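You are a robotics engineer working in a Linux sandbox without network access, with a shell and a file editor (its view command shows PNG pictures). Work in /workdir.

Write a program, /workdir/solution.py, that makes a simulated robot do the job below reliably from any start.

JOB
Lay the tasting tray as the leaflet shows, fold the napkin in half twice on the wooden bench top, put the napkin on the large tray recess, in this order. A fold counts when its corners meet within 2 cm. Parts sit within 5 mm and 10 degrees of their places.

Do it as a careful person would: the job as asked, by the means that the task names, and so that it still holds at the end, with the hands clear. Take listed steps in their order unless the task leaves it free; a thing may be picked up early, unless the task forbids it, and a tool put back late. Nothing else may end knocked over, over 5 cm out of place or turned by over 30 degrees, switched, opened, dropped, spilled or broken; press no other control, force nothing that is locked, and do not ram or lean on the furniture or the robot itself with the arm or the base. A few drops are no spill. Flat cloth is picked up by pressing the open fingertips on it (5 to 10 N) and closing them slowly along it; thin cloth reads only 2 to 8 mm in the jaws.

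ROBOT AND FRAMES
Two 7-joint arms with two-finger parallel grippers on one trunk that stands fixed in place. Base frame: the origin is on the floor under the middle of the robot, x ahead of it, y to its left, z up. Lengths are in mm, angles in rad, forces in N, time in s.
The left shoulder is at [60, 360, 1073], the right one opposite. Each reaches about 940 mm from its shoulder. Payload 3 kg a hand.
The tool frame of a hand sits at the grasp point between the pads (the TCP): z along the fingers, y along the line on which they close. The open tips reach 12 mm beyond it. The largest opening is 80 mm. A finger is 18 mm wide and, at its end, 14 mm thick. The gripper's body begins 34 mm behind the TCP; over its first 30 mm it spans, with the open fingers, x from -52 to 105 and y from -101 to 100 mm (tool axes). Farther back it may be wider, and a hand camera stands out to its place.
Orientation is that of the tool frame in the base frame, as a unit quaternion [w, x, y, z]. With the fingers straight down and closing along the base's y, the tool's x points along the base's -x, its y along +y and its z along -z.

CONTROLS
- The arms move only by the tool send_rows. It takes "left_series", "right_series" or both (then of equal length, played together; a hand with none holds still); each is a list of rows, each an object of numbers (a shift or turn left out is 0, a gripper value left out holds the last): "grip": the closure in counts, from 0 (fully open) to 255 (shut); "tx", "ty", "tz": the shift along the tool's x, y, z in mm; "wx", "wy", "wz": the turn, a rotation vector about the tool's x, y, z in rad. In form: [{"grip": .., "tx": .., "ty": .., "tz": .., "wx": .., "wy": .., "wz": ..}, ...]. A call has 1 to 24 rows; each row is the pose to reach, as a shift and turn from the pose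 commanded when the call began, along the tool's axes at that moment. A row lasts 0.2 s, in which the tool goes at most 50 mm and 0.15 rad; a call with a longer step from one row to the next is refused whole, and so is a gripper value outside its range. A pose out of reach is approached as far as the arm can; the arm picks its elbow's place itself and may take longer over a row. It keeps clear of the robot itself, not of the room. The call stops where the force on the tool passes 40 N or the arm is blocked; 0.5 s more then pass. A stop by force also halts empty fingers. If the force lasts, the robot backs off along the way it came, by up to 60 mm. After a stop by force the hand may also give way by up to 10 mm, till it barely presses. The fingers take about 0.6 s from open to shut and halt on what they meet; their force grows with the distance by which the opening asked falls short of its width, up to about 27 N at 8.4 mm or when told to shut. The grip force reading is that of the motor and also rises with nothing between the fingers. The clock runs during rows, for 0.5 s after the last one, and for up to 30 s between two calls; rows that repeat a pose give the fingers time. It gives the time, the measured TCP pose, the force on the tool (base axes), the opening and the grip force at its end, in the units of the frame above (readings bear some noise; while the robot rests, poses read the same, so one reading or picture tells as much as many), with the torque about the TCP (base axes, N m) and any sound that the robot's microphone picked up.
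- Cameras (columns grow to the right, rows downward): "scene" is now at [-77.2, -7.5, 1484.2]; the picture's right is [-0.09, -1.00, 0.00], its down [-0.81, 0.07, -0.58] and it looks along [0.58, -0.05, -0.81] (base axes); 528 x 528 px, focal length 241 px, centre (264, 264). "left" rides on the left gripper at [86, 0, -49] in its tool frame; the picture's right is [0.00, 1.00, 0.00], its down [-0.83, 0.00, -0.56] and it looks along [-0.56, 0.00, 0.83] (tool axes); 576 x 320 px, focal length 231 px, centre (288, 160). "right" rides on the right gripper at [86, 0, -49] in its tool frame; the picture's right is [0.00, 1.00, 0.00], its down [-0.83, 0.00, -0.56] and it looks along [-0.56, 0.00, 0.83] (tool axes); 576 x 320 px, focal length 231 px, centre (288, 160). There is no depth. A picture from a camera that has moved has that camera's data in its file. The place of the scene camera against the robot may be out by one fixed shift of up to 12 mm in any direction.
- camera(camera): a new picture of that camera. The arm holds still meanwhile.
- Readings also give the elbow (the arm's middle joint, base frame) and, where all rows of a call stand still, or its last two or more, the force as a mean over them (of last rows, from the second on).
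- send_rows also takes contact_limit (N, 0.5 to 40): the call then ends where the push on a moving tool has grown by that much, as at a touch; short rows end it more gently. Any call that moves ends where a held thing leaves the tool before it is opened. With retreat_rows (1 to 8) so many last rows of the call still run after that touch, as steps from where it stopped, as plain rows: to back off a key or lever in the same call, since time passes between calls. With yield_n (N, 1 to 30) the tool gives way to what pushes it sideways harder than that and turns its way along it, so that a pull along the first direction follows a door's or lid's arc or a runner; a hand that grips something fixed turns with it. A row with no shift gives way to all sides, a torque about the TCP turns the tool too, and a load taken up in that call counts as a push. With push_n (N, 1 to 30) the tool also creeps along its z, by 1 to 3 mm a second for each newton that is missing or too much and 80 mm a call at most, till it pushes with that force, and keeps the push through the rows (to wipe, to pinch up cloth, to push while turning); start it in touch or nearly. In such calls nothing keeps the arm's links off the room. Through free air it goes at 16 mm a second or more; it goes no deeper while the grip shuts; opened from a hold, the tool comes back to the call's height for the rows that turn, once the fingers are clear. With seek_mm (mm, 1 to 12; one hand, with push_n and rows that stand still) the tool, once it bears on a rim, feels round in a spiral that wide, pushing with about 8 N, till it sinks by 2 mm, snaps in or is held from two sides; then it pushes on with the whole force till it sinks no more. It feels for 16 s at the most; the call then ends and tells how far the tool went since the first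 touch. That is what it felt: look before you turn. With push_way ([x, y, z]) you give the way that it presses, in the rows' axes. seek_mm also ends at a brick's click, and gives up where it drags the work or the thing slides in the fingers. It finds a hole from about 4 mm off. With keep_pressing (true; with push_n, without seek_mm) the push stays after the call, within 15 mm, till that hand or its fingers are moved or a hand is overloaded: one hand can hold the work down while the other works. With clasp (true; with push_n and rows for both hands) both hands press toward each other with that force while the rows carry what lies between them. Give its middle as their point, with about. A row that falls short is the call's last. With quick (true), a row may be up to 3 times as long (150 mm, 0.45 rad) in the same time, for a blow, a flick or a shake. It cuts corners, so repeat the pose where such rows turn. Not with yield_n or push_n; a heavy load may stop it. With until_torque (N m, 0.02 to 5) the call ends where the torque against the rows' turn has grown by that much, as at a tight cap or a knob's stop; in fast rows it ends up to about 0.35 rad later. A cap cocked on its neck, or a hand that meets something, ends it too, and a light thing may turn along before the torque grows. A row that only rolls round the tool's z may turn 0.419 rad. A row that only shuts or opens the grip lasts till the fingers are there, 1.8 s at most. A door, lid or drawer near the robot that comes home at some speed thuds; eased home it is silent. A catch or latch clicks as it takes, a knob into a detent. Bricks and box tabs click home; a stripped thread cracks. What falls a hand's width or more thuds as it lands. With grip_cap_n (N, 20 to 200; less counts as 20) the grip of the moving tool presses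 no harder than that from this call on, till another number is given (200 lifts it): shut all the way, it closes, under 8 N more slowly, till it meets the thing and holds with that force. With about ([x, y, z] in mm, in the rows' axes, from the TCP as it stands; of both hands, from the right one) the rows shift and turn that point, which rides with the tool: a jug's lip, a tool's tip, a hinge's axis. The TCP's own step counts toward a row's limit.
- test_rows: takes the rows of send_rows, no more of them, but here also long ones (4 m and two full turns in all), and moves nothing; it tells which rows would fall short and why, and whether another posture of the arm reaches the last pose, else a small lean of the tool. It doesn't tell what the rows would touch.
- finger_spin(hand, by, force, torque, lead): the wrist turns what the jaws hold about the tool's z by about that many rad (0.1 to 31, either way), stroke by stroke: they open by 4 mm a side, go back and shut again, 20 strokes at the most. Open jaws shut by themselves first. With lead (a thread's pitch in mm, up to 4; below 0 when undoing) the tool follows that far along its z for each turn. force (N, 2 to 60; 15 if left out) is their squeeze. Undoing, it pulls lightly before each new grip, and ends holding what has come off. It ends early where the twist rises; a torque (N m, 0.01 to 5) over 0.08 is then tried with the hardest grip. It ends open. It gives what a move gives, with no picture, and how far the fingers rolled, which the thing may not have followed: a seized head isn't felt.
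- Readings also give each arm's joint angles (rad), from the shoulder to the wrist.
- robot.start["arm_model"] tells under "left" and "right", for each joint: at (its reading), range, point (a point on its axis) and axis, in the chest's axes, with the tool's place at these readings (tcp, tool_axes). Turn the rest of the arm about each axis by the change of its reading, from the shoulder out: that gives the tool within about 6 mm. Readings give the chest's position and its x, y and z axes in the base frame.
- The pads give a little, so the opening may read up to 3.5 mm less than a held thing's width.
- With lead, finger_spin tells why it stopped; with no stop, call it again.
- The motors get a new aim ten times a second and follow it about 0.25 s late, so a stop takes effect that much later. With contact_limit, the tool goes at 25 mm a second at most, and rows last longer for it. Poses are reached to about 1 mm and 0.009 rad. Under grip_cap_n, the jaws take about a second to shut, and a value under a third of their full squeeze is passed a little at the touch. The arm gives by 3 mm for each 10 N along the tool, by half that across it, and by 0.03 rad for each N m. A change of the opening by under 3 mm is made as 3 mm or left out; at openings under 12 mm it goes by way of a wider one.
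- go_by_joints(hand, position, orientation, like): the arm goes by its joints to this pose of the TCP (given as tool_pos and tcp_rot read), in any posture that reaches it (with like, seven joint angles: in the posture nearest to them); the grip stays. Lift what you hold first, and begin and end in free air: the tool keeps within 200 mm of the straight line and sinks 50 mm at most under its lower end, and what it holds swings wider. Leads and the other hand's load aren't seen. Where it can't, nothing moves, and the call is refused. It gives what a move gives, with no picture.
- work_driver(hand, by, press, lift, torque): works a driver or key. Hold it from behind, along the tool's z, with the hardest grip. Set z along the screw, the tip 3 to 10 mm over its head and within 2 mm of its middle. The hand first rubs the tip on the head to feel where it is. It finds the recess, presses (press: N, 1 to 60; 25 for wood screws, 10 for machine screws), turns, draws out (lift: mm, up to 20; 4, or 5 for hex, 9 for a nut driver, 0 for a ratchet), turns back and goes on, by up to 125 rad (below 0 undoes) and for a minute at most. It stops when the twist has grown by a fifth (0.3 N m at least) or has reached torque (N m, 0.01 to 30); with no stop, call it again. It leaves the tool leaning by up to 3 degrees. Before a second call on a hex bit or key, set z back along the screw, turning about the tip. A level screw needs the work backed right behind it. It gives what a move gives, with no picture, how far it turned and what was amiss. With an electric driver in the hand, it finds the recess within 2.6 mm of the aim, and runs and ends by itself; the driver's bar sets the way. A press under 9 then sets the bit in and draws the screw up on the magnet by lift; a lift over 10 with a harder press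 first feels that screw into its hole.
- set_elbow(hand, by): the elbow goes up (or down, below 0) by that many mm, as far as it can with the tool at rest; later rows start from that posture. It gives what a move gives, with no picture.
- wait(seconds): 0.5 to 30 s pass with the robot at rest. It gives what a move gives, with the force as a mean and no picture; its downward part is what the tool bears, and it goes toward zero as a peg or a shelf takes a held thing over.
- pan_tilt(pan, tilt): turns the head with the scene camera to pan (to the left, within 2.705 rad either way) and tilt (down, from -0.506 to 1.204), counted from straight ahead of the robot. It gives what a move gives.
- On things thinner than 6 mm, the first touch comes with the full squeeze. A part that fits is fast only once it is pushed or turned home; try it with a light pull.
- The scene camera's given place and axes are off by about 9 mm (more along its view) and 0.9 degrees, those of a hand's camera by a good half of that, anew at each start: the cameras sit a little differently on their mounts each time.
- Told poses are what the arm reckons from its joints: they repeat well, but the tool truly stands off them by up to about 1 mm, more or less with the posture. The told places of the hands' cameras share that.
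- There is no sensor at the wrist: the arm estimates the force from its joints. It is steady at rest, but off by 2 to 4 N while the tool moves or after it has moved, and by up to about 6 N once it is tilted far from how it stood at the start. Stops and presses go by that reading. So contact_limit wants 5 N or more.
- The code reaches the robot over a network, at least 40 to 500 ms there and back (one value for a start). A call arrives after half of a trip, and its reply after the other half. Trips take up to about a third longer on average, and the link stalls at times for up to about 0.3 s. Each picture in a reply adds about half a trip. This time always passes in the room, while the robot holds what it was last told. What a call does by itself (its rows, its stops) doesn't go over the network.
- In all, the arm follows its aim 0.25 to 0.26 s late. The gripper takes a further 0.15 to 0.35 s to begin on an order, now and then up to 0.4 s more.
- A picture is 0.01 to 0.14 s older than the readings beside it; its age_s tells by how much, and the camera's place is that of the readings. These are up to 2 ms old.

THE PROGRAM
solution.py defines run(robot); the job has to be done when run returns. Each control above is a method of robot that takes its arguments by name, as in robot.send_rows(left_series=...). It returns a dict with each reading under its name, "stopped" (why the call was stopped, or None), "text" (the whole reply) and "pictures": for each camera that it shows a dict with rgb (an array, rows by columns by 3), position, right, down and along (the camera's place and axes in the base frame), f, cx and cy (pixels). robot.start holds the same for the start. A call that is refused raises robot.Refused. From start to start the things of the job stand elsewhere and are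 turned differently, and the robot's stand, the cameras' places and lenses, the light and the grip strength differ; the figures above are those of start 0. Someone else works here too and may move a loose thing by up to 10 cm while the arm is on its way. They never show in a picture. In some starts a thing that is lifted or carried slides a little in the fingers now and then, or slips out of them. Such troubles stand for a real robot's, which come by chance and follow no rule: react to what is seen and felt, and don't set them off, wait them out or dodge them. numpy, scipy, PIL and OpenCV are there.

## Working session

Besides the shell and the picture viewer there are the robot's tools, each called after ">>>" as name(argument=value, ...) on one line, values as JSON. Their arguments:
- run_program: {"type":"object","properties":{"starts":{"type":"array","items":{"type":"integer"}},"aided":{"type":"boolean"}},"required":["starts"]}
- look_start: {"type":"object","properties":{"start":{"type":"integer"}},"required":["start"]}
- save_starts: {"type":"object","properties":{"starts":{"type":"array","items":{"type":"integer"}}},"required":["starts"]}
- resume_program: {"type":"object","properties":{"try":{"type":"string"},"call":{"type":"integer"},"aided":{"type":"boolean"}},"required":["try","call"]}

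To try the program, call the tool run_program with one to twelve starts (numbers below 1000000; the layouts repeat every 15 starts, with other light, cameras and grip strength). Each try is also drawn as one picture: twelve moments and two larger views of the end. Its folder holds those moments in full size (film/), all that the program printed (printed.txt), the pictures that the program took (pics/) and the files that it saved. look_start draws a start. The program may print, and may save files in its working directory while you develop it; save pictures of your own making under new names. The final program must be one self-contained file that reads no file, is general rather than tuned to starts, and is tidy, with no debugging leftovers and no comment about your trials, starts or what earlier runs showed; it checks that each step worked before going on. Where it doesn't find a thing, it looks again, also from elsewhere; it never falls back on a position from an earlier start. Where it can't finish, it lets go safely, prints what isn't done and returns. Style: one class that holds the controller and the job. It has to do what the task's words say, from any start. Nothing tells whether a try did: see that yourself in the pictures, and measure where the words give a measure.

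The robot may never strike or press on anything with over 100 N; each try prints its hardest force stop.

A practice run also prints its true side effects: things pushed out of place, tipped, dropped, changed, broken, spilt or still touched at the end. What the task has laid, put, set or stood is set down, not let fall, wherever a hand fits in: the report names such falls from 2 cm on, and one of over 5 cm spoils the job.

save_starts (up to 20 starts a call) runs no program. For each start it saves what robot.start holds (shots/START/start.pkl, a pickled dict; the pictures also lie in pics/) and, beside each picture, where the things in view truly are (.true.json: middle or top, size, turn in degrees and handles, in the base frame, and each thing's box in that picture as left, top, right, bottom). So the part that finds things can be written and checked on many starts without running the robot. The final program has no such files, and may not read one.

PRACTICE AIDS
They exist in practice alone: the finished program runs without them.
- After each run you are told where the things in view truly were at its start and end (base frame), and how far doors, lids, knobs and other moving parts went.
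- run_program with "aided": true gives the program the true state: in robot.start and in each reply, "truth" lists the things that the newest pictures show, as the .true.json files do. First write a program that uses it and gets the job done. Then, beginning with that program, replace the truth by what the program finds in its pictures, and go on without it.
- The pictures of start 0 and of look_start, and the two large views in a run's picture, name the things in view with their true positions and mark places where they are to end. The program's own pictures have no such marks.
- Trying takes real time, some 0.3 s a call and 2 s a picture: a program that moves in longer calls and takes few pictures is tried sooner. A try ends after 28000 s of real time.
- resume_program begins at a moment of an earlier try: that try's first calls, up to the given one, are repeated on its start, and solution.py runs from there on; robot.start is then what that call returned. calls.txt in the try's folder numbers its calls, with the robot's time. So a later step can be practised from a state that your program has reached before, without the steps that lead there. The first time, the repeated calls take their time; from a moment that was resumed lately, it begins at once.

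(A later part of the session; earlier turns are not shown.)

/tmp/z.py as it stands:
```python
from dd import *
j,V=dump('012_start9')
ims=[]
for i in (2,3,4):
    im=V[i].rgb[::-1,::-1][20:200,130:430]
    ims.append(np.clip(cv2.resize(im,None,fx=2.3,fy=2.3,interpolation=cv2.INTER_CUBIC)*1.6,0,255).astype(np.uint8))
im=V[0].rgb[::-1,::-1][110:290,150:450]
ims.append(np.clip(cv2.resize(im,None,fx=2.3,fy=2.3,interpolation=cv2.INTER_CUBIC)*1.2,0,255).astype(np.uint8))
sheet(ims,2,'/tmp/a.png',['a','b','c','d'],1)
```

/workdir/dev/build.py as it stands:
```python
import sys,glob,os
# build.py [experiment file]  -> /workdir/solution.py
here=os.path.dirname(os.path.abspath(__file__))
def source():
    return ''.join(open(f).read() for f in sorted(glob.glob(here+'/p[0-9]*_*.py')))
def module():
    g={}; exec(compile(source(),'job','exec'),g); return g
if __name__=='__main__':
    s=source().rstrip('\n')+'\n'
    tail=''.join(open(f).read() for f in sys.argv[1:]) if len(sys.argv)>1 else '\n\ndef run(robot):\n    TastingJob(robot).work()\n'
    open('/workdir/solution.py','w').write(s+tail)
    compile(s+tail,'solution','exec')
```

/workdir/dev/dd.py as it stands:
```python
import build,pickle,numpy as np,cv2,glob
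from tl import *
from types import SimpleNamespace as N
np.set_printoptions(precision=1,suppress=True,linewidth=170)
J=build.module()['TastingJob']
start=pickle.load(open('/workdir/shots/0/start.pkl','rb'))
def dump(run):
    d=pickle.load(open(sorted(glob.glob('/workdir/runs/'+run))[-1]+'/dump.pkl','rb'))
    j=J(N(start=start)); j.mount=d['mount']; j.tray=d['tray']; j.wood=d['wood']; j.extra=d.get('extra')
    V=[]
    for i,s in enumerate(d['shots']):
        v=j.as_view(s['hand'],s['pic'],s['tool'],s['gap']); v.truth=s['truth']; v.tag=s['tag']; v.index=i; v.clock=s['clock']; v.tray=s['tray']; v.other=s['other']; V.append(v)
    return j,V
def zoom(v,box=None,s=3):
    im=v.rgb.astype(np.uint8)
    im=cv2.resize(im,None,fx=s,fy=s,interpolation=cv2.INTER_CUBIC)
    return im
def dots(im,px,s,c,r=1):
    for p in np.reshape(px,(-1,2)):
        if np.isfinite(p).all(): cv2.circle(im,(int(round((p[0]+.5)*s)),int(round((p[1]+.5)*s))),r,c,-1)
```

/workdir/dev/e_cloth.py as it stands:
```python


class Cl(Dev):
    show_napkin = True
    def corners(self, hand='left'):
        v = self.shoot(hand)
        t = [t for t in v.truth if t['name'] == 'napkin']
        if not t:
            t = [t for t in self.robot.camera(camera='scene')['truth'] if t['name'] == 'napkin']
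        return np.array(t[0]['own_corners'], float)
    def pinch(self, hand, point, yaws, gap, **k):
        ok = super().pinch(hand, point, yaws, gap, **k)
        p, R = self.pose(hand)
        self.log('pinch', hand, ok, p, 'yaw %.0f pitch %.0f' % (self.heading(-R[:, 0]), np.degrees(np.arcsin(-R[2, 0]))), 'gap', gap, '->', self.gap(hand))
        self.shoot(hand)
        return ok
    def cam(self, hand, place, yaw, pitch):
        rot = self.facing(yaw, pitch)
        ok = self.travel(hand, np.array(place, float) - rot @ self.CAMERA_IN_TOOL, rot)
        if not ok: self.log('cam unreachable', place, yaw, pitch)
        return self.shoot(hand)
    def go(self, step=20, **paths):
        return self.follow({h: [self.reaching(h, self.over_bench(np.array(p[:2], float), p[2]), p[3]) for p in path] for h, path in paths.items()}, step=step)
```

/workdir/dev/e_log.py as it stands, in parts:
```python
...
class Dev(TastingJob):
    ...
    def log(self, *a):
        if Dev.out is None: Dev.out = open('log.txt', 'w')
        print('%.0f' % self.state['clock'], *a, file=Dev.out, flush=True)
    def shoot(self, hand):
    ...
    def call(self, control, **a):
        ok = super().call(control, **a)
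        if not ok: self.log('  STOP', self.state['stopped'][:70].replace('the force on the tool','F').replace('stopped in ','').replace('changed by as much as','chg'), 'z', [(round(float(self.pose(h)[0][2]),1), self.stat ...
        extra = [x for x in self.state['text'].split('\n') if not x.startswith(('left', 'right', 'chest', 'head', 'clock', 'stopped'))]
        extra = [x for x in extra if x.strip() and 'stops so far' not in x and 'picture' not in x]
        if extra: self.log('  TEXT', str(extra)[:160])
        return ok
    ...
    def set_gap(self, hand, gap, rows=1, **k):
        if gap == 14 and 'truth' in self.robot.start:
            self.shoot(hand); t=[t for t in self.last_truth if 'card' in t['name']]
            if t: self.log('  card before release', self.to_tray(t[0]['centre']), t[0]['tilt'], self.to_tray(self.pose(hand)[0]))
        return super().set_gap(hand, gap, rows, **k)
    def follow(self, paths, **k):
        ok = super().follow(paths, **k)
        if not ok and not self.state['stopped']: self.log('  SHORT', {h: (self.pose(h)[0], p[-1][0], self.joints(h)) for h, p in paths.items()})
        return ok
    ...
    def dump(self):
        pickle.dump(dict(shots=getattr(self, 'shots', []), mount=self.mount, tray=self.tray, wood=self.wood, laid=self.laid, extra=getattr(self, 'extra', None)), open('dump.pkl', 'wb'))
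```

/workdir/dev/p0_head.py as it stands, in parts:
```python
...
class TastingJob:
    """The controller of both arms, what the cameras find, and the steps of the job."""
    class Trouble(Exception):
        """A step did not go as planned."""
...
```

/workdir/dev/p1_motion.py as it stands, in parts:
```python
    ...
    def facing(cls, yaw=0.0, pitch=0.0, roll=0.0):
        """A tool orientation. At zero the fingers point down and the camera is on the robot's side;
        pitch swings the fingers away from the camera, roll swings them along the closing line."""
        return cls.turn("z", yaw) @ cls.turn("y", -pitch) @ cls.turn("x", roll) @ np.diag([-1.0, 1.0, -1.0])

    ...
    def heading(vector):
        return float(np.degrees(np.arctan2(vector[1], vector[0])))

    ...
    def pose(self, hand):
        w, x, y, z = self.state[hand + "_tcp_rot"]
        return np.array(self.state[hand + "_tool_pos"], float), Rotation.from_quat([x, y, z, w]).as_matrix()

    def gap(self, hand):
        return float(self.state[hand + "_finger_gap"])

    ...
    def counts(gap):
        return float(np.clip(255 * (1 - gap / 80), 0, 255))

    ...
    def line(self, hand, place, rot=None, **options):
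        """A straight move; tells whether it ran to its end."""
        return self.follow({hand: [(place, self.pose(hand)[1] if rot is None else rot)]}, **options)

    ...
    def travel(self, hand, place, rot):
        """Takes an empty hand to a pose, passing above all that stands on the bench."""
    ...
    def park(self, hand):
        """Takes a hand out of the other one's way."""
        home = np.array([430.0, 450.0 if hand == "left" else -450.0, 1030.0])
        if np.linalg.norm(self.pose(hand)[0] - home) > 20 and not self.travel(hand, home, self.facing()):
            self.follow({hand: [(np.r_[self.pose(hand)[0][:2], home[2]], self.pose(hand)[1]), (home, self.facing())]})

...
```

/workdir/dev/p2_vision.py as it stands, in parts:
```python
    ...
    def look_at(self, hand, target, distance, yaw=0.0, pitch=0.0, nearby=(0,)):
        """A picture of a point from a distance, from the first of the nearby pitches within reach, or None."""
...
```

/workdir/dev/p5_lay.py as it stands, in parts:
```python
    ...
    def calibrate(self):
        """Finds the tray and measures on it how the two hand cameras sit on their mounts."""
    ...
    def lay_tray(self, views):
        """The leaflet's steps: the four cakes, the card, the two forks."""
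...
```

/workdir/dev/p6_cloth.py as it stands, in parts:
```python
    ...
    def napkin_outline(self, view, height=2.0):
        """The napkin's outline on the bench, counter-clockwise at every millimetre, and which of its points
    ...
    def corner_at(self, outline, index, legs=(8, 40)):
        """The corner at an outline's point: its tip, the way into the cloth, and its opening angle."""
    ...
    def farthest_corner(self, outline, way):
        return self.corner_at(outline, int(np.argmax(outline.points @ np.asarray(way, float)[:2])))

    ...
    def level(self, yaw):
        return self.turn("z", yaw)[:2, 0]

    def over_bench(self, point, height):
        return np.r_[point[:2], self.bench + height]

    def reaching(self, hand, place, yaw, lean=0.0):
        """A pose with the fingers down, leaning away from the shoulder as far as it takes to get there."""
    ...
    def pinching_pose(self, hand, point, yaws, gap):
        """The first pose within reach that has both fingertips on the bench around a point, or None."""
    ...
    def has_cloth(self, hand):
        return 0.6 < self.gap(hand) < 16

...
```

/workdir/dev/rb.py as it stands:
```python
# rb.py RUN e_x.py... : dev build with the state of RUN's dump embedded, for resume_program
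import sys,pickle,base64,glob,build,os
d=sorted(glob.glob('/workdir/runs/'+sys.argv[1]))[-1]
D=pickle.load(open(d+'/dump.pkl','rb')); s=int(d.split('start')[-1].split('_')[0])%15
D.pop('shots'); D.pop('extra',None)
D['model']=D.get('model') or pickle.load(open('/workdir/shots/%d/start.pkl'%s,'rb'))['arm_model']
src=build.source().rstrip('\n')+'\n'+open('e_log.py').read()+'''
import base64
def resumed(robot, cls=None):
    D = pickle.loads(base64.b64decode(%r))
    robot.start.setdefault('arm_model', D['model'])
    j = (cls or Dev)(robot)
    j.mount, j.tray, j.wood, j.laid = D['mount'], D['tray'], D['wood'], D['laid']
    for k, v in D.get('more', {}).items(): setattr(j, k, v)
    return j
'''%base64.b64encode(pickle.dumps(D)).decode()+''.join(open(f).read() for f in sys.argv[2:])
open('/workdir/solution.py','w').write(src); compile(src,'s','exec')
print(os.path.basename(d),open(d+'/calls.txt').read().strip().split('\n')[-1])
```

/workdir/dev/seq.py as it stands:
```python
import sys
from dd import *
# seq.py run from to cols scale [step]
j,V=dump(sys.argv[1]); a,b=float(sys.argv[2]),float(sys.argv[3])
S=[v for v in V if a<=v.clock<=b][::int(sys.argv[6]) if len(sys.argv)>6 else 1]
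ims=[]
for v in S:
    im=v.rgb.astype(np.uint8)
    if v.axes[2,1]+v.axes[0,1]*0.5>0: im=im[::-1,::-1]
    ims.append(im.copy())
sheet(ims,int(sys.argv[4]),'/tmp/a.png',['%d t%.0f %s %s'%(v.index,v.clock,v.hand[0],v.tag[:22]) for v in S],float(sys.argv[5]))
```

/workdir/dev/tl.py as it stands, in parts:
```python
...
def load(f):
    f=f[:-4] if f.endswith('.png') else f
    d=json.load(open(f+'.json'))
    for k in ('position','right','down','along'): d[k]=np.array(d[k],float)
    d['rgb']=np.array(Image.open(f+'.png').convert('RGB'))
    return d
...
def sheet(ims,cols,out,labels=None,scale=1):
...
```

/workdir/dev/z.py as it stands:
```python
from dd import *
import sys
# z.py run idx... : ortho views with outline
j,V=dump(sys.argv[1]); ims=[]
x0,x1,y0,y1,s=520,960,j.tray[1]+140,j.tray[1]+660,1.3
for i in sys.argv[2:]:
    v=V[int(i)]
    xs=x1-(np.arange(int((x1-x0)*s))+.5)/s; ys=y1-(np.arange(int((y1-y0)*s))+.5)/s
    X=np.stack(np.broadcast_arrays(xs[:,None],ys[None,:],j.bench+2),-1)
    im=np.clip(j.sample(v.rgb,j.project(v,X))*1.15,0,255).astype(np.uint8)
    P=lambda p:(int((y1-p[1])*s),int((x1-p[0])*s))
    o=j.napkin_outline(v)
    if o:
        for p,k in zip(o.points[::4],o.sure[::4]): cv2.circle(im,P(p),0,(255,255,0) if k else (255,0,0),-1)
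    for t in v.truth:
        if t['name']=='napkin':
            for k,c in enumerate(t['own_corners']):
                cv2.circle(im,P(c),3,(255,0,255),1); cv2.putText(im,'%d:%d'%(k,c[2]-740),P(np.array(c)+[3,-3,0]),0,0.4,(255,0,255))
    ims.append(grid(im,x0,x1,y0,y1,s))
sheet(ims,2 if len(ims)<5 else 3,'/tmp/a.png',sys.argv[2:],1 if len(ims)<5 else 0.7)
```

View /tmp/a.png

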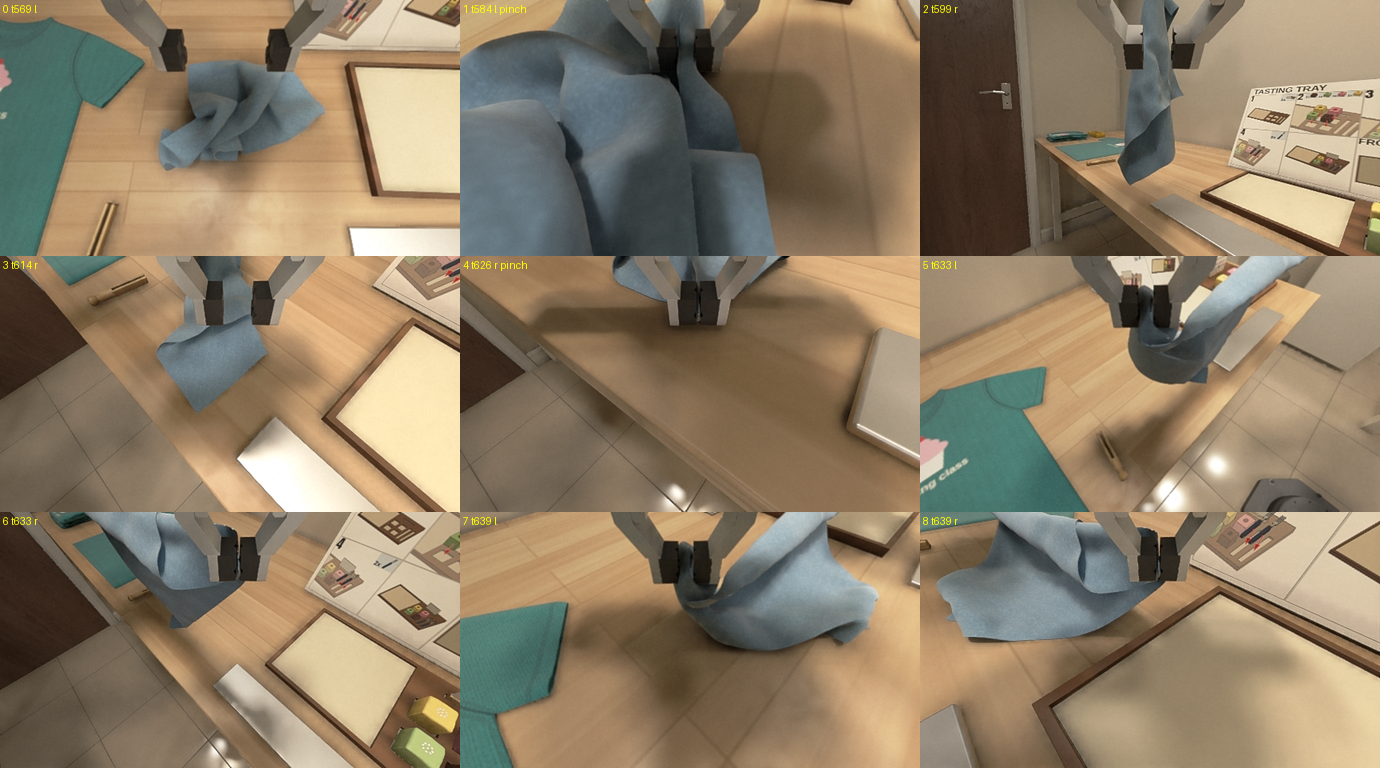

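```bash
cd /workdir/dev && python3 z.py 015_start9 3 8; tail -32 ../runs/015_start9/calls.txt | tr '\n' ';'
```

```text
310 565.3 s go_by_joints;311 569.2 s go_by_joints;312 569.5 s camera;313 571.2 s send_rows;314 574.9 s send_rows;315 576.4 s send_rows;316 579.4 s send_rows;317 584.5 s send_rows;318 584.9 s camera;319 589.2 s send_rows;320 593.1 s send_rows;321 594.9 s wait;322 599.1 s go_by_joints;323 599.4 s camera;324 604.2 s send_rows;325 608.4 s send_rows;326 612.7 s go_by_joints;327 613.7 s send_rows;328 614.1 s camera;329 615.8 s send_rows;330 617.6 s send_rows;331 619.1 s send_rows;332 621.5 s send_rows;333 625.9 s send_rows;334 626.3 s camera;335 631.3 s send_rows;336 633.1 s wait;337 633.5 s camera;338 634.0 s camera;339 639.1 s send_rows;340 639.4 s camera;341 640.0 s camera;
```

View /tmp/a.png

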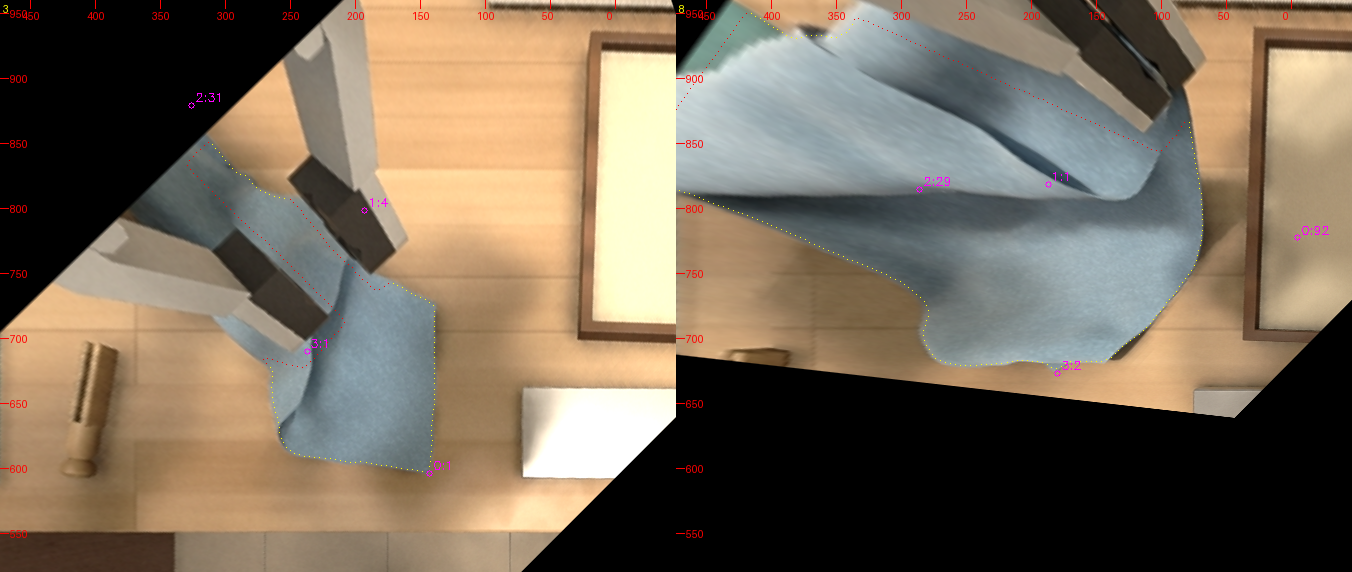

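```bash
cd /workdir/dev && cat >> e_cloth.py <<'E'
    def release(self, *hands, gap=30):
        self.call('send_rows', **{h + '_series': [{'grip': self.counts(g)} for g in np.linspace(8, gap, 4)] for h in hands})
        self.follow({h: [(self.pose(h)[0] + 50 * self.UP, self.pose(h)[1])] for h in hands}, step=12)
    def see_corner(self, hand, near, yaw):
        v = self.look_at(hand, self.over_bench(np.array(near, float), 0), 230, yaw, -15, (0, 10, 20, 30))
        c = self.farthest_corner(self.napkin_outline(v), -self.level(yaw)); self.log('corner', hand, c.tip, '%.0f open %.0f' % (self.heading(c.inward), c.opening), c.sure)
        return c
    def pinch_corner(self, hand, c, depth=18, gap=44):
        return self.pinch(hand, c.tip + depth * c.inward, [self.heading(c.inward)], gap)
    def both(self, pts, y, span, step=20):
        return self.go(step, right=[(x, y - span / 2, h, 45) for x, h in pts], left=[(x, y + span / 2, h, -45) for x, h in pts])
E
cat > e_4.py <<'E'


def run(robot):
    j = resumed(robot, Cl)
    by = 370
    try:
        j.both([(490, 300), (490, 130), (790, 130)], 175, 319, 15)
        j.go(left=[(840, 320, 40, -45)]); j.release('left')
        c = j.see_corner('left', (660, 190), 0)
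        assert j.pinch_corner('left', c)
        l = j.pose('left')[0]
        j.go(right=[(760, 20, 200, 45), (620, 60, 340, 45)], left=[(l[0], l[1], 150, j.heading(c.inward)), (620, 330, 340, -45)])
        j.call('wait', seconds=1); j.shoot('left'); j.shoot('right')
        j.both([(490, 330), (490, 150), (785, 150)], 210, 270, 15)
        j.shoot('left')
        j.both([(790, 30)], 210, 270, 15)
        j.release('left', 'right')
        j.park('right')
        j.look_at('left', (700, 210, 740), 330, 0, -15, (0, 10))
    except Exception:
        j.log(traceback.format_exc())
    j.dump()
E
python3 rb.py 010_start9 e_cloth.py e_4.py
```

```text
010_start9 310 565.3 s go_by_joints
```

>>> resume_program(try="015_start9", call=335, aided=true)

```text
start 9: the program ran to its end; ended at 708 s after 27 calls; force stops 0; side effects: none; picture: runs/016_start9/film.png
truly, at the start (base frame, mm): tasting tray middle [803.0, -187.0, 747.0], turned -92.0 degrees; flavour card middle [727.0, 143.0, 773.0], turned -85.0 degrees; iced petit four middle [596.0, -117.0, 763.0], turned 27.0 degrees; iced petit four middle [669.0, 237.0, 758.0], turned -175.0 degrees; iced petit four middle [581.0, -205.0, 762.0], turned -153.0 degrees; iced petit four middle [602.0, 48.0, 763.0], turned 1.0 degrees; cake fork middle [600.0, -354.0, 746.0], turned -8.0 degrees; cake fork middle [650.0, -329.0, 746.0], turned -11.0 degrees; napkin middle [813.0, 230.0, 757.0], its own corners [[798.0, 333.0, 741.0], [767.0, 249.0, 741.0], [836.0, 89.0, 741.0], [922.0, 303.0, 741.0]], 35% lying open; wooden bench top top [874.0, 370.0, 740.0], turned -90.0 degrees; large tray recess top [806.0, -85.0, 749.0], turned -92.0 degrees; sample plate middle [627.0, -83.0, 743.0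], turned -90.0 degrees; clothes peg middle [642.0, 395.0, 748.0], turned -10.0 degrees
truly, at the end (base frame, mm): tasting tray middle [803.0, -187.0, 747.0], turned -92.0 degrees; flavour card middle [878.0, -291.0, 782.0], turned -92.0 degrees; iced petit four middle [813.0, -230.0, 766.0], turned -2.0 degrees; iced petit four middle [811.0, -296.0, 767.0], turned 178.0 degrees; iced petit four middle [743.0, -228.0, 766.0], turned 178.0 degrees; iced petit four middle [741.0, -294.0, 766.0], turned -2.0 degrees; cake fork middle [774.0, -345.0, 755.0], turned -92.0 degrees; cake fork middle [773.0, -380.0, 755.0], turned -92.0 degrees; napkin middle [768.0, 217.0, 749.0], its own corners [[774.0, 65.0, 743.0], [696.0, 55.0, 741.0], [633.0, 308.0, 753.0], [786.0, 330.0, 760.0]], 52% lying open; wooden bench top top [874.0, 370.0, 740.0], turned -90.0 degrees; large tray recess top [806.0, -86.0, 749.0], turned -92.0 degrees; clothes peg middle [642.0, 395.0, 748.0], turned -10.0 degrees; sample plate middle [627.0, -83.0, 743.0], turned -90.0 degrees
```

```bash
cd /workdir/dev; cat ../runs/016_start9/log.txt; python3 seq.py 016_start9 0 1000 3 0.8
```

```text
650    shot 0 left see_corner [[776, 1, 873], [848, 172, 741], [872, 251, 744], [696, 163, 763]] 0.34
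650 corner left [685.1 188.8] -15 open 139 True
659   STOP row 9 (left hand): F changed by as much z [(754.0, [-1.0, -1.1, 1.6])]
668 pinch left True [703.  184.1 754. ] yaw -16 pitch 0 gap 44 -> 2.0
668    shot 1 left pinch/pinch_corner [[776, 1, 873], [847, 172, 741], [864, 252, 742], [702, 182, 741]] 0.33
676    shot 2 left  [[607, 46, 1084], [668, 83, 857], [580, 328, 821], [620, 314, 1056]] 0.14
676    shot 3 right  [[607, 46, 1084], [668, 83, 857], [585, 333, 820], [620, 314, 1056]] 0.14
687    shot 4 left  [[771, 60, 889], [696, 55, 741], [633, 308, 753], [785, 330, 869]] 0.44
708    shot 5 left  [[774, 65, 743], [696, 55, 741], [633, 308, 753], [786, 330, 760]] 0.52
```

View /tmp/a.png

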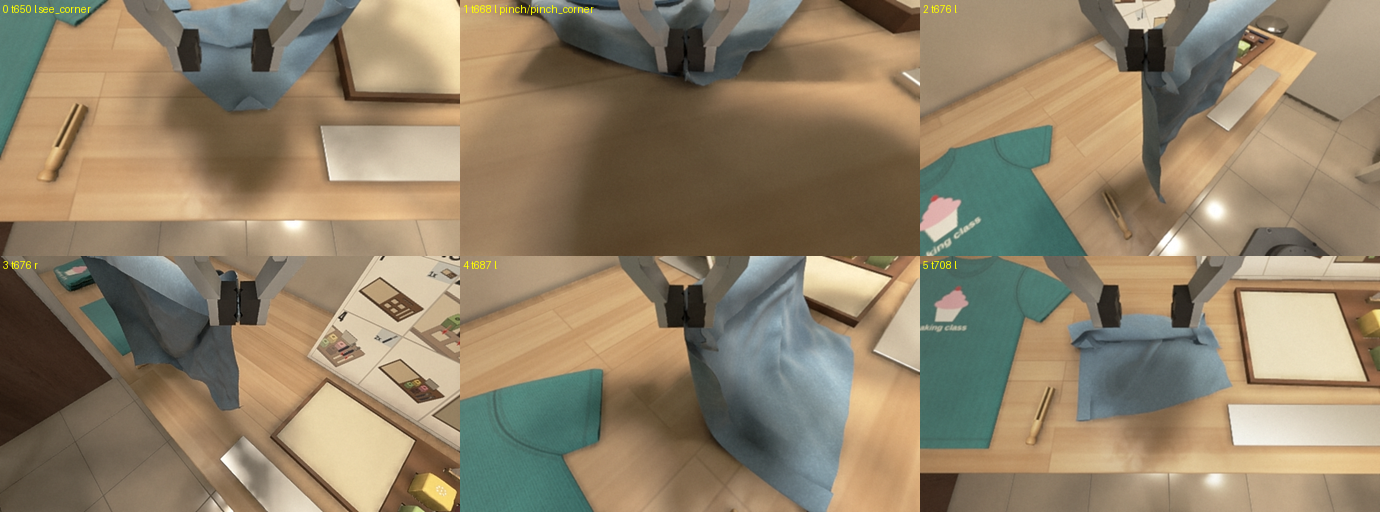

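```bash
cd /workdir/dev && cat > zz.py <<'E'
from dd import *
import sys
# zz.py run idx[:x0,y0,x1,y1] ... (boxes in upright picture)
j,V=dump(sys.argv[1]); ims=[]
for a in sys.argv[2:]:
    i,*b=a.split(':'); v=V[int(i)]; im=v.rgb[::-1,::-1]
    x0,y0,x1,y1=map(int,b[0].split(',')) if b else (120,40,456,260)
    s=690/(x1-x0)
    ims.append(np.clip(cv2.resize(im[y0:y1,x0:x1],None,fx=s,fy=s,interpolation=cv2.INTER_CUBIC)*1.35,0,255).astype(np.uint8))
sheet(ims,2,'/tmp/a.png',sys.argv[2:],1)
E
python3 zz.py 016_start9 0:170,10,430,170 3:90,0,400,210 4:250,0,576,320 5:160,50,420,220
```

```text
(no output)
```

View /tmp/a.png

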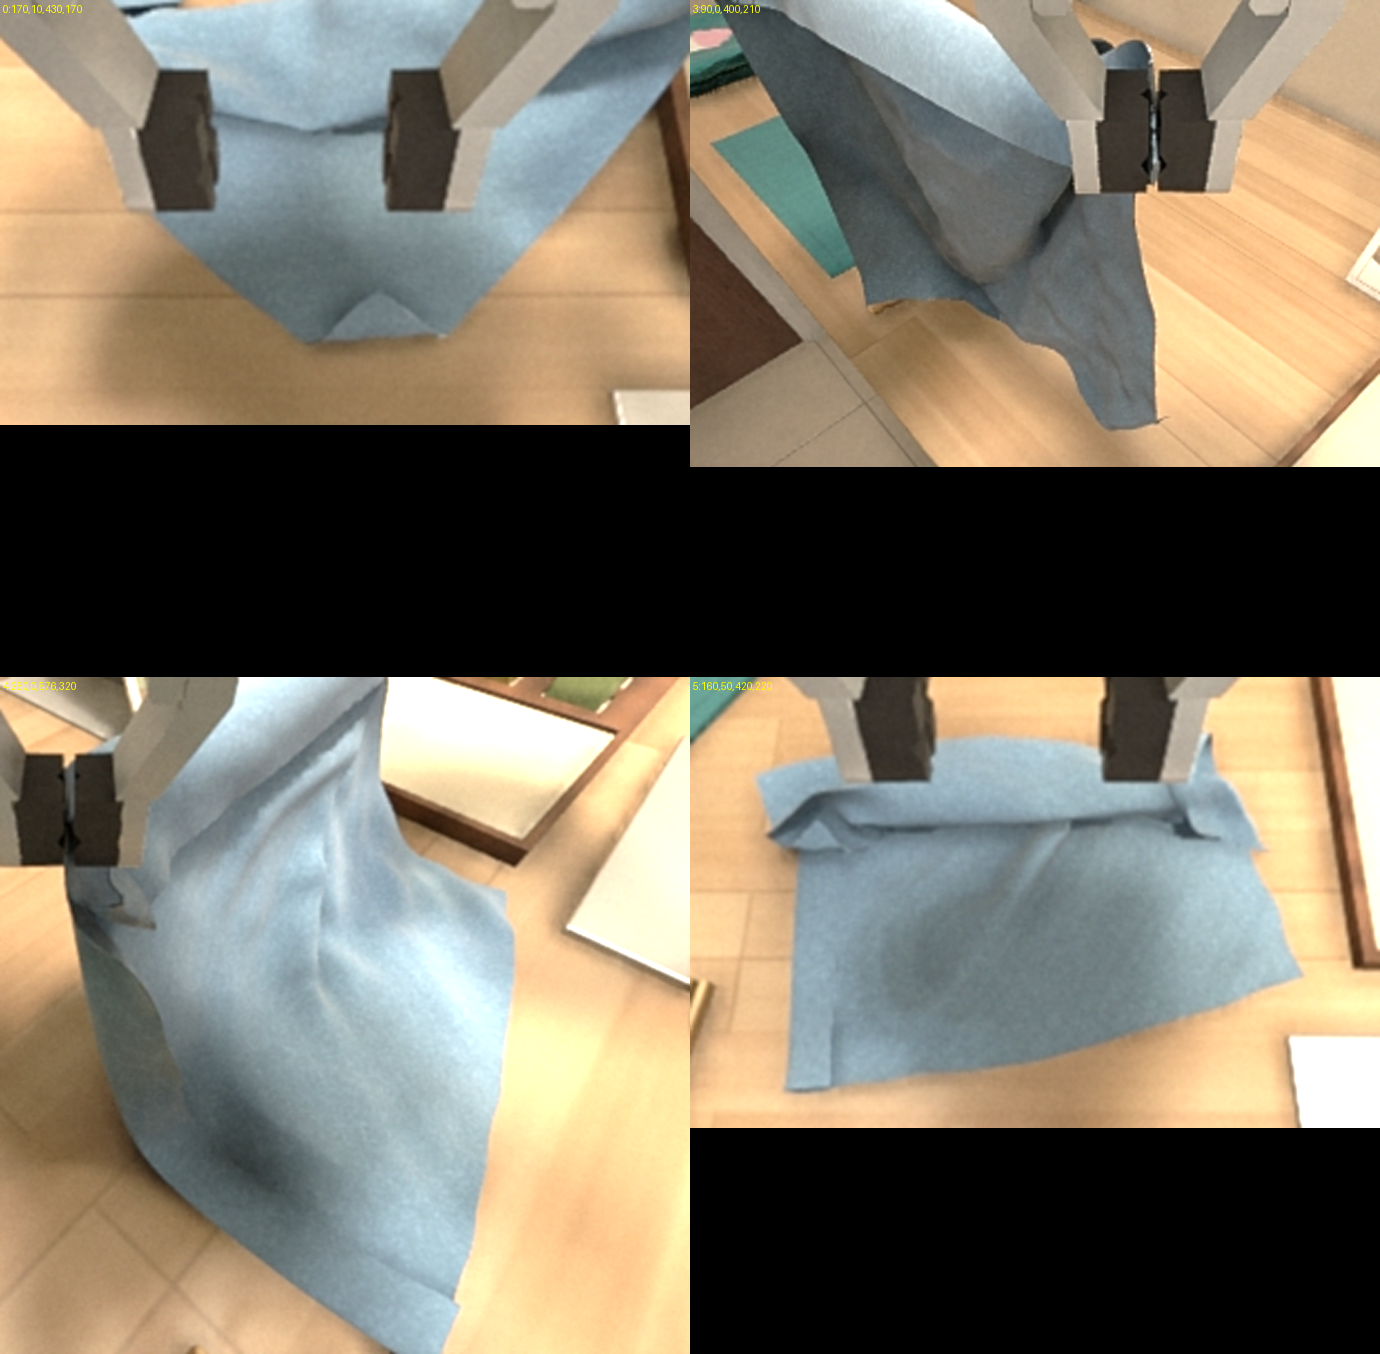

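```bash
cd /workdir/dev && tail -3 ../runs/016_start9/calls.txt; cat > e_5.py <<'E'


def run(robot):
    j = resumed(robot, Cl)
    try:
        # wipe the strip open
        rot = j.facing(0)
        j.set_gap('left', 0)
        p = j.over_bench(np.array([650., 280]), 14)
        j.travel('left', p + 45 * j.UP, rot); j.shoot('left')
        j.line('left', p + 8 * j.UP, rot); j.line('left', p - 6 * j.UP, rot, step=1.5, contact_limit=6)
        gaps = np.linspace(0, 76, 14)
        j.call('send_rows', left_series=[{}, {}] + [{'grip': j.counts(g), 'ty': g / 2} for g in gaps], push_n=5)
        j.log('wiped', j.pose('left')[0], j.gap('left')); j.shoot('left')
        j.line('left', j.pose('left')[0] + [0, 0, 60], rot); j.shoot('left')
        j.park('left')
        c = j.see_corner('right', (700, 70), 45)
        j.pinch_corner('right', c)
        p, R = j.pose('right')
        j.line('right', p + [0, 0, 50], R, step=10); j.shoot('right')
        j.line('right', p + [-15, -10, 4], R, step=10); j.shoot('right')
        j.release('right'); j.shoot('right')
        c = j.see_corner('right', (700, 70), 45)
        j.park('right')
        j.pinch('left', np.array([700., 200]), [0], 44)
        p, R = j.pose('left')
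        j.line('left', p + [0, 0, 30], R, step=10); j.line('left', p + [0, 0, 4], R, step=10)
        j.release('left'); j.shoot('left')
        j.look_at('left', (700, 210, 740), 280, 0, -15, (0, 10))
    except Exception:
        j.log(traceback.format_exc())
    j.dump()
E
python3 rb.py 010_start9 e_cloth.py e_5.py
```

```text
360 704.8 s go_by_joints
361 707.6 s send_rows
362 707.9 s camera
010_start9 310 565.3 s go_by_joints
```

>>> resume_program(try="016_start9", call=362, aided=true)

```text
start 9: the program ran to its end; ended at 786 s after 43 calls; force stops 0; side effects: none; picture: runs/017_start9/film.png
truly, at the start (base frame, mm): tasting tray middle [803.0, -187.0, 747.0], turned -92.0 degrees; flavour card middle [727.0, 143.0, 773.0], turned -85.0 degrees; iced petit four middle [596.0, -117.0, 763.0], turned 27.0 degrees; iced petit four middle [669.0, 237.0, 758.0], turned -175.0 degrees; iced petit four middle [581.0, -205.0, 762.0], turned -153.0 degrees; iced petit four middle [602.0, 48.0, 763.0], turned 1.0 degrees; cake fork middle [600.0, -354.0, 746.0], turned -8.0 degrees; cake fork middle [650.0, -329.0, 746.0], turned -11.0 degrees; napkin middle [813.0, 230.0, 757.0], its own corners [[798.0, 333.0, 741.0], [767.0, 249.0, 741.0], [836.0, 89.0, 741.0], [922.0, 303.0, 741.0]], 35% lying open; wooden bench top top [874.0, 370.0, 740.0], turned -90.0 degrees; large tray recess top [806.0, -85.0, 749.0], turned -92.0 degrees; sample plate middle [627.0, -83.0, 743.0], turned -90.0 degrees; clothes peg middle [642.0, 395.0, 748.0], turned -10.0 degrees
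truly, at the end (base frame, mm): tasting tray middle [803.0, -187.0, 747.0], turned -92.0 degrees; flavour card middle [878.0, -291.0, 782.0], turned -92.0 degrees; iced petit four middle [813.0, -230.0, 766.0], turned -2.0 degrees; iced petit four middle [811.0, -296.0, 767.0], turned 178.0 degrees; iced petit four middle [743.0, -228.0, 766.0], turned 178.0 degrees; iced petit four middle [741.0, -294.0, 766.0], turned -2.0 degrees; cake fork middle [774.0, -345.0, 755.0], turned -92.0 degrees; cake fork middle [773.0, -380.0, 755.0], turned -92.0 degrees; napkin middle [742.0, 218.0, 749.0], its own corners [[712.0, 79.0, 744.0], [644.0, 84.0, 741.0], [619.0, 295.0, 746.0], [769.0, 324.0, 758.0]], 45% lying open; wooden bench top top [874.0, 370.0, 740.0], turned -90.0 degrees; large tray recess top [806.0, -86.0, 749.0], turned -92.0 degrees; clothes peg middle [642.0, 395.0, 748.0], turned -10.0 degrees; sample plate middle [627.0, -83.0, 743.0], turned -90.0 degrees
```

```bash
cd /workdir/dev; cat ../runs/017_start9/log.txt; python3 seq.py 017_start9 0 1000 3 0.8
```

```text
713    shot 0 left  [[774, 65, 743], [696, 55, 741], [633, 308, 753], [786, 330, 760]] 0.52
717   STOP row 10 (left hand): F changed by as muc z [(753.8, [1.0, -0.9, 1.4])]
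721 wiped [650.4 317.  753.5] 75.7
721    shot 1 left  [[752, 76, 742], [679, 76, 741], [631, 380, 753], [780, 338, 757]] 0.52
723    shot 2 left  [[752, 76, 742], [679, 76, 741], [630, 350, 759], [780, 338, 757]] 0.51
731    shot 3 right see_corner [[752, 76, 742], [679, 76, 741], [630, 350, 759], [780, 338, 757]] 0.51
731 corner right [679.5  79.4] 56 open 93 True
739   STOP row 7 (right hand): F changed by as muc z [(754.5, [0.0, -0.4, 0.5])]
744 pinch right True [691.5  95.2 754.4] yaw 56 pitch 0 gap 44 -> 2.0
744    shot 4 right pinch/pinch_corner [[734, 83, 742], [683, 83, 758], [627, 326, 745], [779, 337, 758]] 0.48
746    shot 5 right  [[720, 84, 760], [682, 82, 804], [625, 317, 746], [777, 334, 758]] 0.47
749    shot 6 right  [[714, 84, 743], [669, 73, 763], [625, 317, 746], [776, 332, 758]] 0.47
753    shot 7 right  [[720, 80, 742], [663, 68, 755], [625, 318, 746], [777, 332, 757]] 0.5
756    shot 8 right see_corner [[720, 80, 742], [663, 68, 755], [625, 318, 746], [777, 332, 757]] 0.5
756 corner right [667.   75.9] 51 open 96 True
770   STOP row 7 (left hand): F changed by as much z [(753.6, [1.3, -0.8, 0.7])]
775 pinch left True [700.8 199.7 753.4] yaw 0 pitch 0 gap 44 -> 2.0
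775    shot 9 left pinch [[721, 79, 743], [654, 86, 750], [622, 296, 746], [772, 325, 757]] 0.46
783    shot 10 left  [[712, 79, 744], [644, 84, 741], [619, 295, 746], [769, 324, 758]] 0.45
785    shot 11 left  [[712, 79, 744], [644, 84, 741], [619, 295, 746], [769, 324, 758]] 0.45
```

View /tmp/a.png

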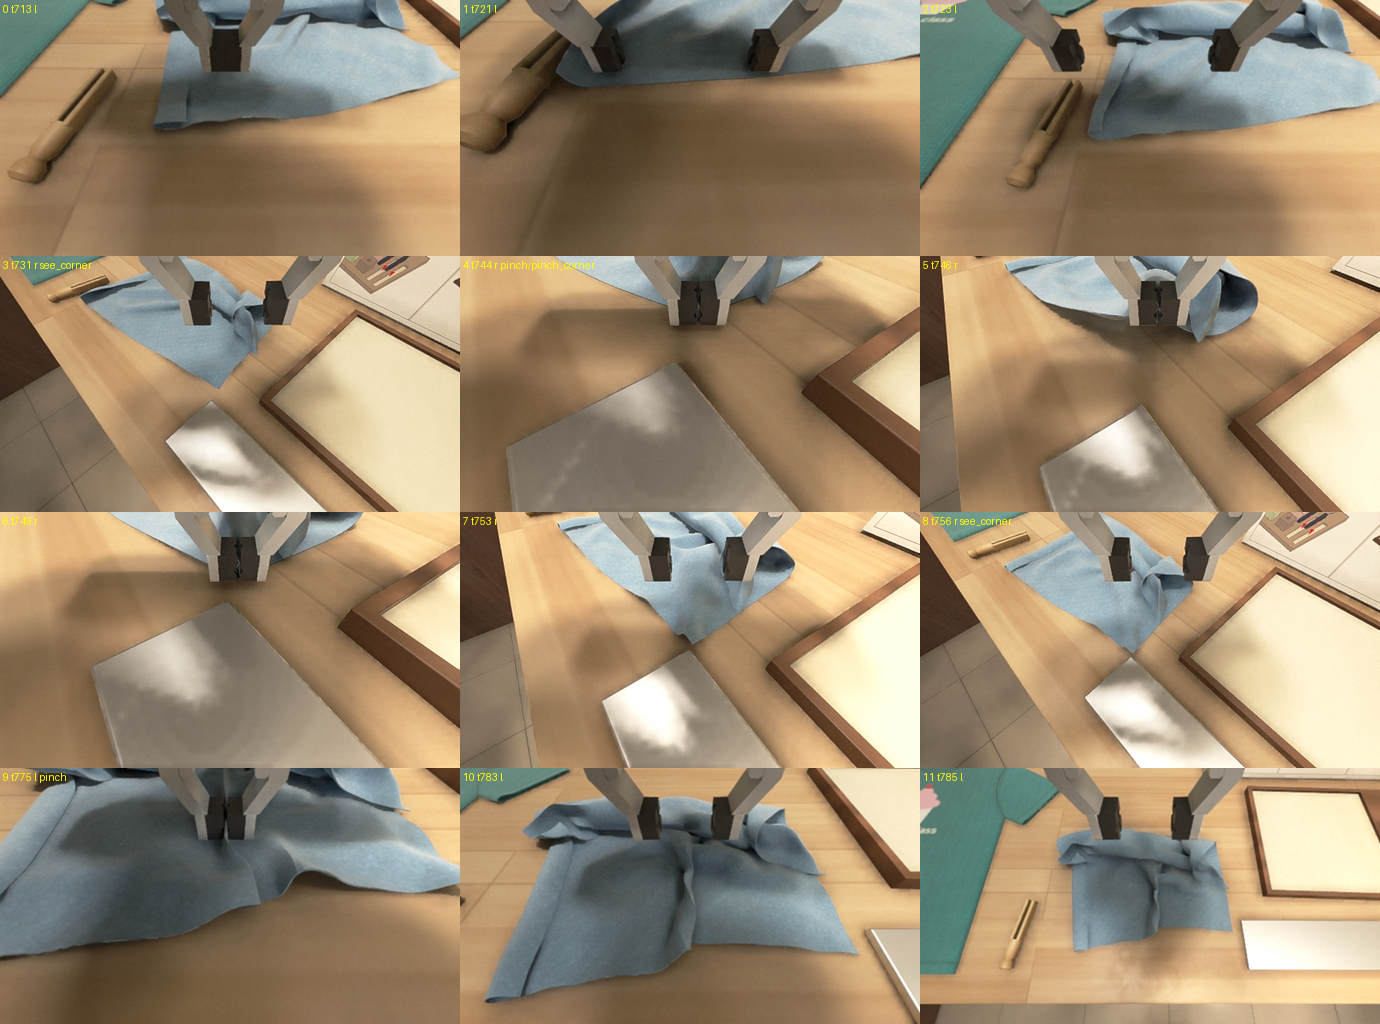

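```bash
cd /workdir/dev
cat >> p6_cloth.py <<'E'

    def pinch_rim(self, hand, corner, depth=18.0, gap=44.0):
        """Pinches up a ridge that runs from a point of the outline into the cloth."""
        yaw = self.heading(corner.inward)
        return self.pinch(hand, corner.tip + depth * corner.inward, [yaw, yaw + 180], gap)

    def release(self, *hands, gap=30.0):
        rows = [{"grip": self.counts(g)} for g in np.linspace(10, gap, 4)]
        self.call("send_rows", **{hand + "_series": rows for hand in hands})
        self.follow({hand: [(self.pose(hand)[0] + 50 * self.UP, self.pose(hand)[1])] for hand in hands}, step=12)

    def yaw_of(self, hand):
        return self.heading(self.pose(hand)[1][:, 1]) - 90

    def lead(self, step=18.0, **paths):
        """Takes hands that hold cloth through stations (point, height, yaw), and sees that they still hold it."""
        done = self.follow({hand: [self.reaching(hand, self.over_bench(point, height), yaw) for point, height, yaw in path]
                            for hand, path in paths.items()}, step=step)
        if not all(self.has_cloth(hand) for hand in paths):
            raise self.Trouble("the napkin slipped out of the fingers")
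        if not done:
            raise self.Trouble("a hand that held the napkin was stopped")

    def see_corner(self, hand, near, yaw):
        """A close look at the corner that points towards a hand that faces this way."""
        view = self.look_at(hand, self.over_bench(near, 0), 230, yaw, -15, (0, 10, 20, 30, 40))
        outline = view and self.napkin_outline(view)
        if not outline:
            raise self.Trouble("the napkin's corner is not where it was laid")
        return self.farthest_corner(outline, -self.level(yaw))
E
cat > p7_fold.py <<'E'
    # ------------------------------------------------------------------ spreading the napkin

    SIDE = 300.0

    def spot(self, along, across):
        """A point of the folding place: along the way that the napkin is drawn out, and to the left of it."""
        return self.lane.middle + along * self.level(self.lane.yaw) + across * self.level(self.lane.yaw + 90)

    def lead_both(self, stations, span, across=0.0, step=18.0):
        """Takes both hands through stations (along, height) of the folding place, a span apart."""
        self.lead(step, **{hand: [(self.spot(along, across + side * span / 2), height, self.lane.yaw - 45 * side)
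                                  for along, height in stations] for hand, side in zip(self.HANDS, (1, -1))})

    def raise_both(self, along, height, span, across=0.0):
        """Lifts what both hands hold, never farther apart than the span, until it hangs between them."""
        paths = {}
        for hand, side in zip(self.HANDS, (1, -1)):
            here = self.pose(hand)[0]
            paths[hand] = [(here[:2], max(here[2] - self.bench, 70), self.yaw_of(hand)),
                           (self.spot(along, across + side * span / 2), height, self.lane.yaw - 45 * side)]
        self.lead(**paths)
        self.call("wait", seconds=1.0)

    def survey_napkin(self):
        self.park("right")
        view = self.look_at("left", self.over_bench(self.spot(90, 0), 0), 380, 0, -15, (0, 10, 20))
        return self.napkin_outline(view)

    def rim_holds(self, outline):
        """Points of the outline a hand's width from its sharpest corners, the best first."""
        count = len(outline.points)
        corners = sorted((self.corner_at(outline, i, (8, 60)) for i in range(0, count, 3)), key=lambda c: abs(c.opening - 88))
        for corner in corners:
            pair = [self.corner_at(outline, (corner.index + side * 90) % count, (5, 25)) for side in (-1, 1)]
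            yield from sorted(pair, key=lambda c: c.tip[0])

    def take_two_corners(self, outline):
        """From any heap, gets two neighbouring corners into the hands. Hung from a point of its rim, the napkin
        trails its farthest corner when it is drawn out; hung from both, it trails a neighbour of that corner."""
        hold = next(c for c in self.rim_holds(outline) if self.pinching_pose("left", c.tip + 18 * c.inward, [self.heading(c.inward)], 50))
        if not self.pinch_rim("left", hold, 16, 50):
            raise self.Trouble("the pinch at the napkin's rim caught nothing")
        start = self.spot(45, -205)
        self.lead(left=[(self.pose("left")[0], 70, self.yaw_of("left")), (self.spot(80, -60), 430, 0), (start, 420, 45)], step=25)
        self.call("wait", seconds=1.0)
        self.lead(left=[(self.spot(85, 160), 90, 45)], step=15)
        corner = self.see_corner("right", self.spot(60, -110), 45)
        if not self.pinch_rim("right", corner):
            raise self.Trouble("the pinch at the napkin's first corner caught nothing")
        span = np.linalg.norm(self.pose("left")[0] - self.pose("right")[0]) + 5
        self.raise_both(-80, 290, span, 10)
        self.lead_both([(190, 110)], span, 10, 15)
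        self.lead(left=[(self.spot(200, 10 + span / 2 - 40), 45, self.lane.yaw - 45)])
        self.release("left")
        corner = self.see_corner("left", self.spot(50, 20), self.lane.yaw)
        if not self.pinch_rim("left", corner):
            raise self.Trouble("the pinch at the napkin's second corner caught nothing")

    def draw_out(self):
        """Lets the napkin hang from two corners and lays its lower half on the folding place."""
        span = self.SIDE - 28
        self.raise_both(-35, 305, span)
        self.lead_both([(65, 235), (175, 145)], span, step=12)
        return span

    def lay_open(self):
        span = self.draw_out()
        self.lead_both([(195, 90), (195, 35)], span - 10)
        self.release(*self.HANDS)

    def take_near_corners(self):
        corners = {}
        for hand, side in zip(self.HANDS, (1, -1)):
            corners[hand] = self.see_corner(hand, self.spot(25, side * 125), self.lane.yaw - 45 * side)
        for hand in self.HANDS:
            if not self.pinch_rim(hand, corners[hand]):
                raise self.Trouble("the pinch at a corner caught nothing")

    def first_fold(self):
        span = self.draw_out()
        self.lead_both([(170, 130), (65, 65)], span, step=12)
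        paths = {}
        for hand, side in zip(self.HANDS, (1, -1)):
            yaw = self.lane.yaw - 45 * side
            corner = self.farthest_corner(self.napkin_outline(self.shoot(hand)), -self.level(yaw))
            paths[hand] = [(corner.tip + 17 * self.level(yaw), height, yaw) for height in (40, 19)]
        self.lead(8, **paths)
        self.release(*self.HANDS)
E
cat > e_cloth.py <<'E'


class Cl(Dev):
    show_napkin = True
    def pinch(self, hand, point, yaws, gap, **k):
        ok = super().pinch(hand, point, yaws, gap, **k)
        p, R = self.pose(hand)
        self.log('pinch', hand, ok, p, 'yaw %.0f pitch %.0f' % (self.yaw_of(hand), np.degrees(np.arcsin(-R[2, 0]))), 'gap', gap, '->', self.gap(hand))
        self.shoot(hand)
        return ok
    def farthest_corner(self, o, way):
        c = super().farthest_corner(o, way); self.log('corner', c.tip, '%.0f open %.0f' % (self.heading(c.inward), c.opening), c.sure); return c
    def raise_both(self, *a):
        super().raise_both(*a); self.log('raised', a, [self.pose(h)[0] for h in self.HANDS]); self.shoot('left'); self.shoot('right')
    def call(self, control, **a):
        if 'contact_limit' in a and self.laid and len(self.laid) == 7:
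            return TastingJob.call(self, control, **a)
        return super().call(control, **a)
    def true_lane(self):
        t = [t for t in self.robot.camera(camera='scene')['truth'] if 'bench' in t['name']][0]
        self.by = [t[k] for k in ('top', 'centre') if k in t][0][1]
        self.lane = Record(middle=np.array([695., self.by - 74]), yaw=-42.)
        self.more = dict(lane=self.lane, by=self.by)
E
sed -i "s/extra=getattr(self, 'extra', None))/extra=getattr(self, 'extra', None), model=self.model, more=getattr(self, 'more', {}))/" e_log.py
cat > e_6.py <<'E'


def run(robot):
    j = Cl(robot); j.show_napkin = False
    try:
        j.lay_tray(j.calibrate())
        j.log('LAID'); j.show_napkin = True
        j.true_lane()
        j.take_two_corners(j.survey_napkin())
        j.lay_open()
        j.survey_napkin()
        j.take_near_corners()
        j.first_fold()
        j.survey_napkin()
    except Exception:
        j.log(traceback.format_exc())
    j.dump()
E
python3 - <<'E'
import json,pickle,glob
t=json.load(open(glob.glob('/workdir/shots/0/pics/*scene.true.json')[0]))
t=t if isinstance(t,list) else t.get('things',t)
print([x for x in t if 'bench' in x['name'] or 'napkin' in x['name']])
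import numpy as np
for s in range(15):
    t=json.load(open(glob.glob('/workdir/shots/%d/pics/*scene.true.json'%s)[0])); t=t if isinstance(t,list) else t.get('things',t)
    g=lambda n:[x for x in t if n in x['name']]
    by=[x for x in g('bench')][0]; by=(by.get('top') or by.get('centre'))[1]
    f=lambda n:[(int(x['centre'][0]),int(x['centre'][1]-by),int(x['yaw'])) for x in g(n) if 'centre' in x]
    print(s,by,'peg',f('peg'),'plate',f('plate'),'tray',f('tasting'),'leaf',f('leaflet'),'nap',f('napkin'),'shirt',f('shirt'))
E
```

```text
[{'name': 'napkin', 'centre': [824.0, 244.0, 758.0], 'corners': [[812.0, 89.0, 751.0], [901.0, 132.0, 745.0], [938.0, 290.0, 741.0], [762.0, 351.0, 755.0]], 'top_z': 797.0, 'own_corners': [[816.0, 341.0, 741.0], [766.0, 268.0, 741.0], [832.0, 112.0, 741.0], [938.0, 290.0, 741.0]], 'lies_open': 0.35, 'box': [157, 187, 221, 215]}, {'name': 'wooden bench top', 'top': [874.0, 370.0, 740.0], 'size': [1620.0, 628.0], 'yaw': -90.0}]Traceback (most recent call last):
  File "<stdin>", line 11, in <module>
  File "<stdin>", line 10, in <lambda>
KeyError: 'yaw'
```

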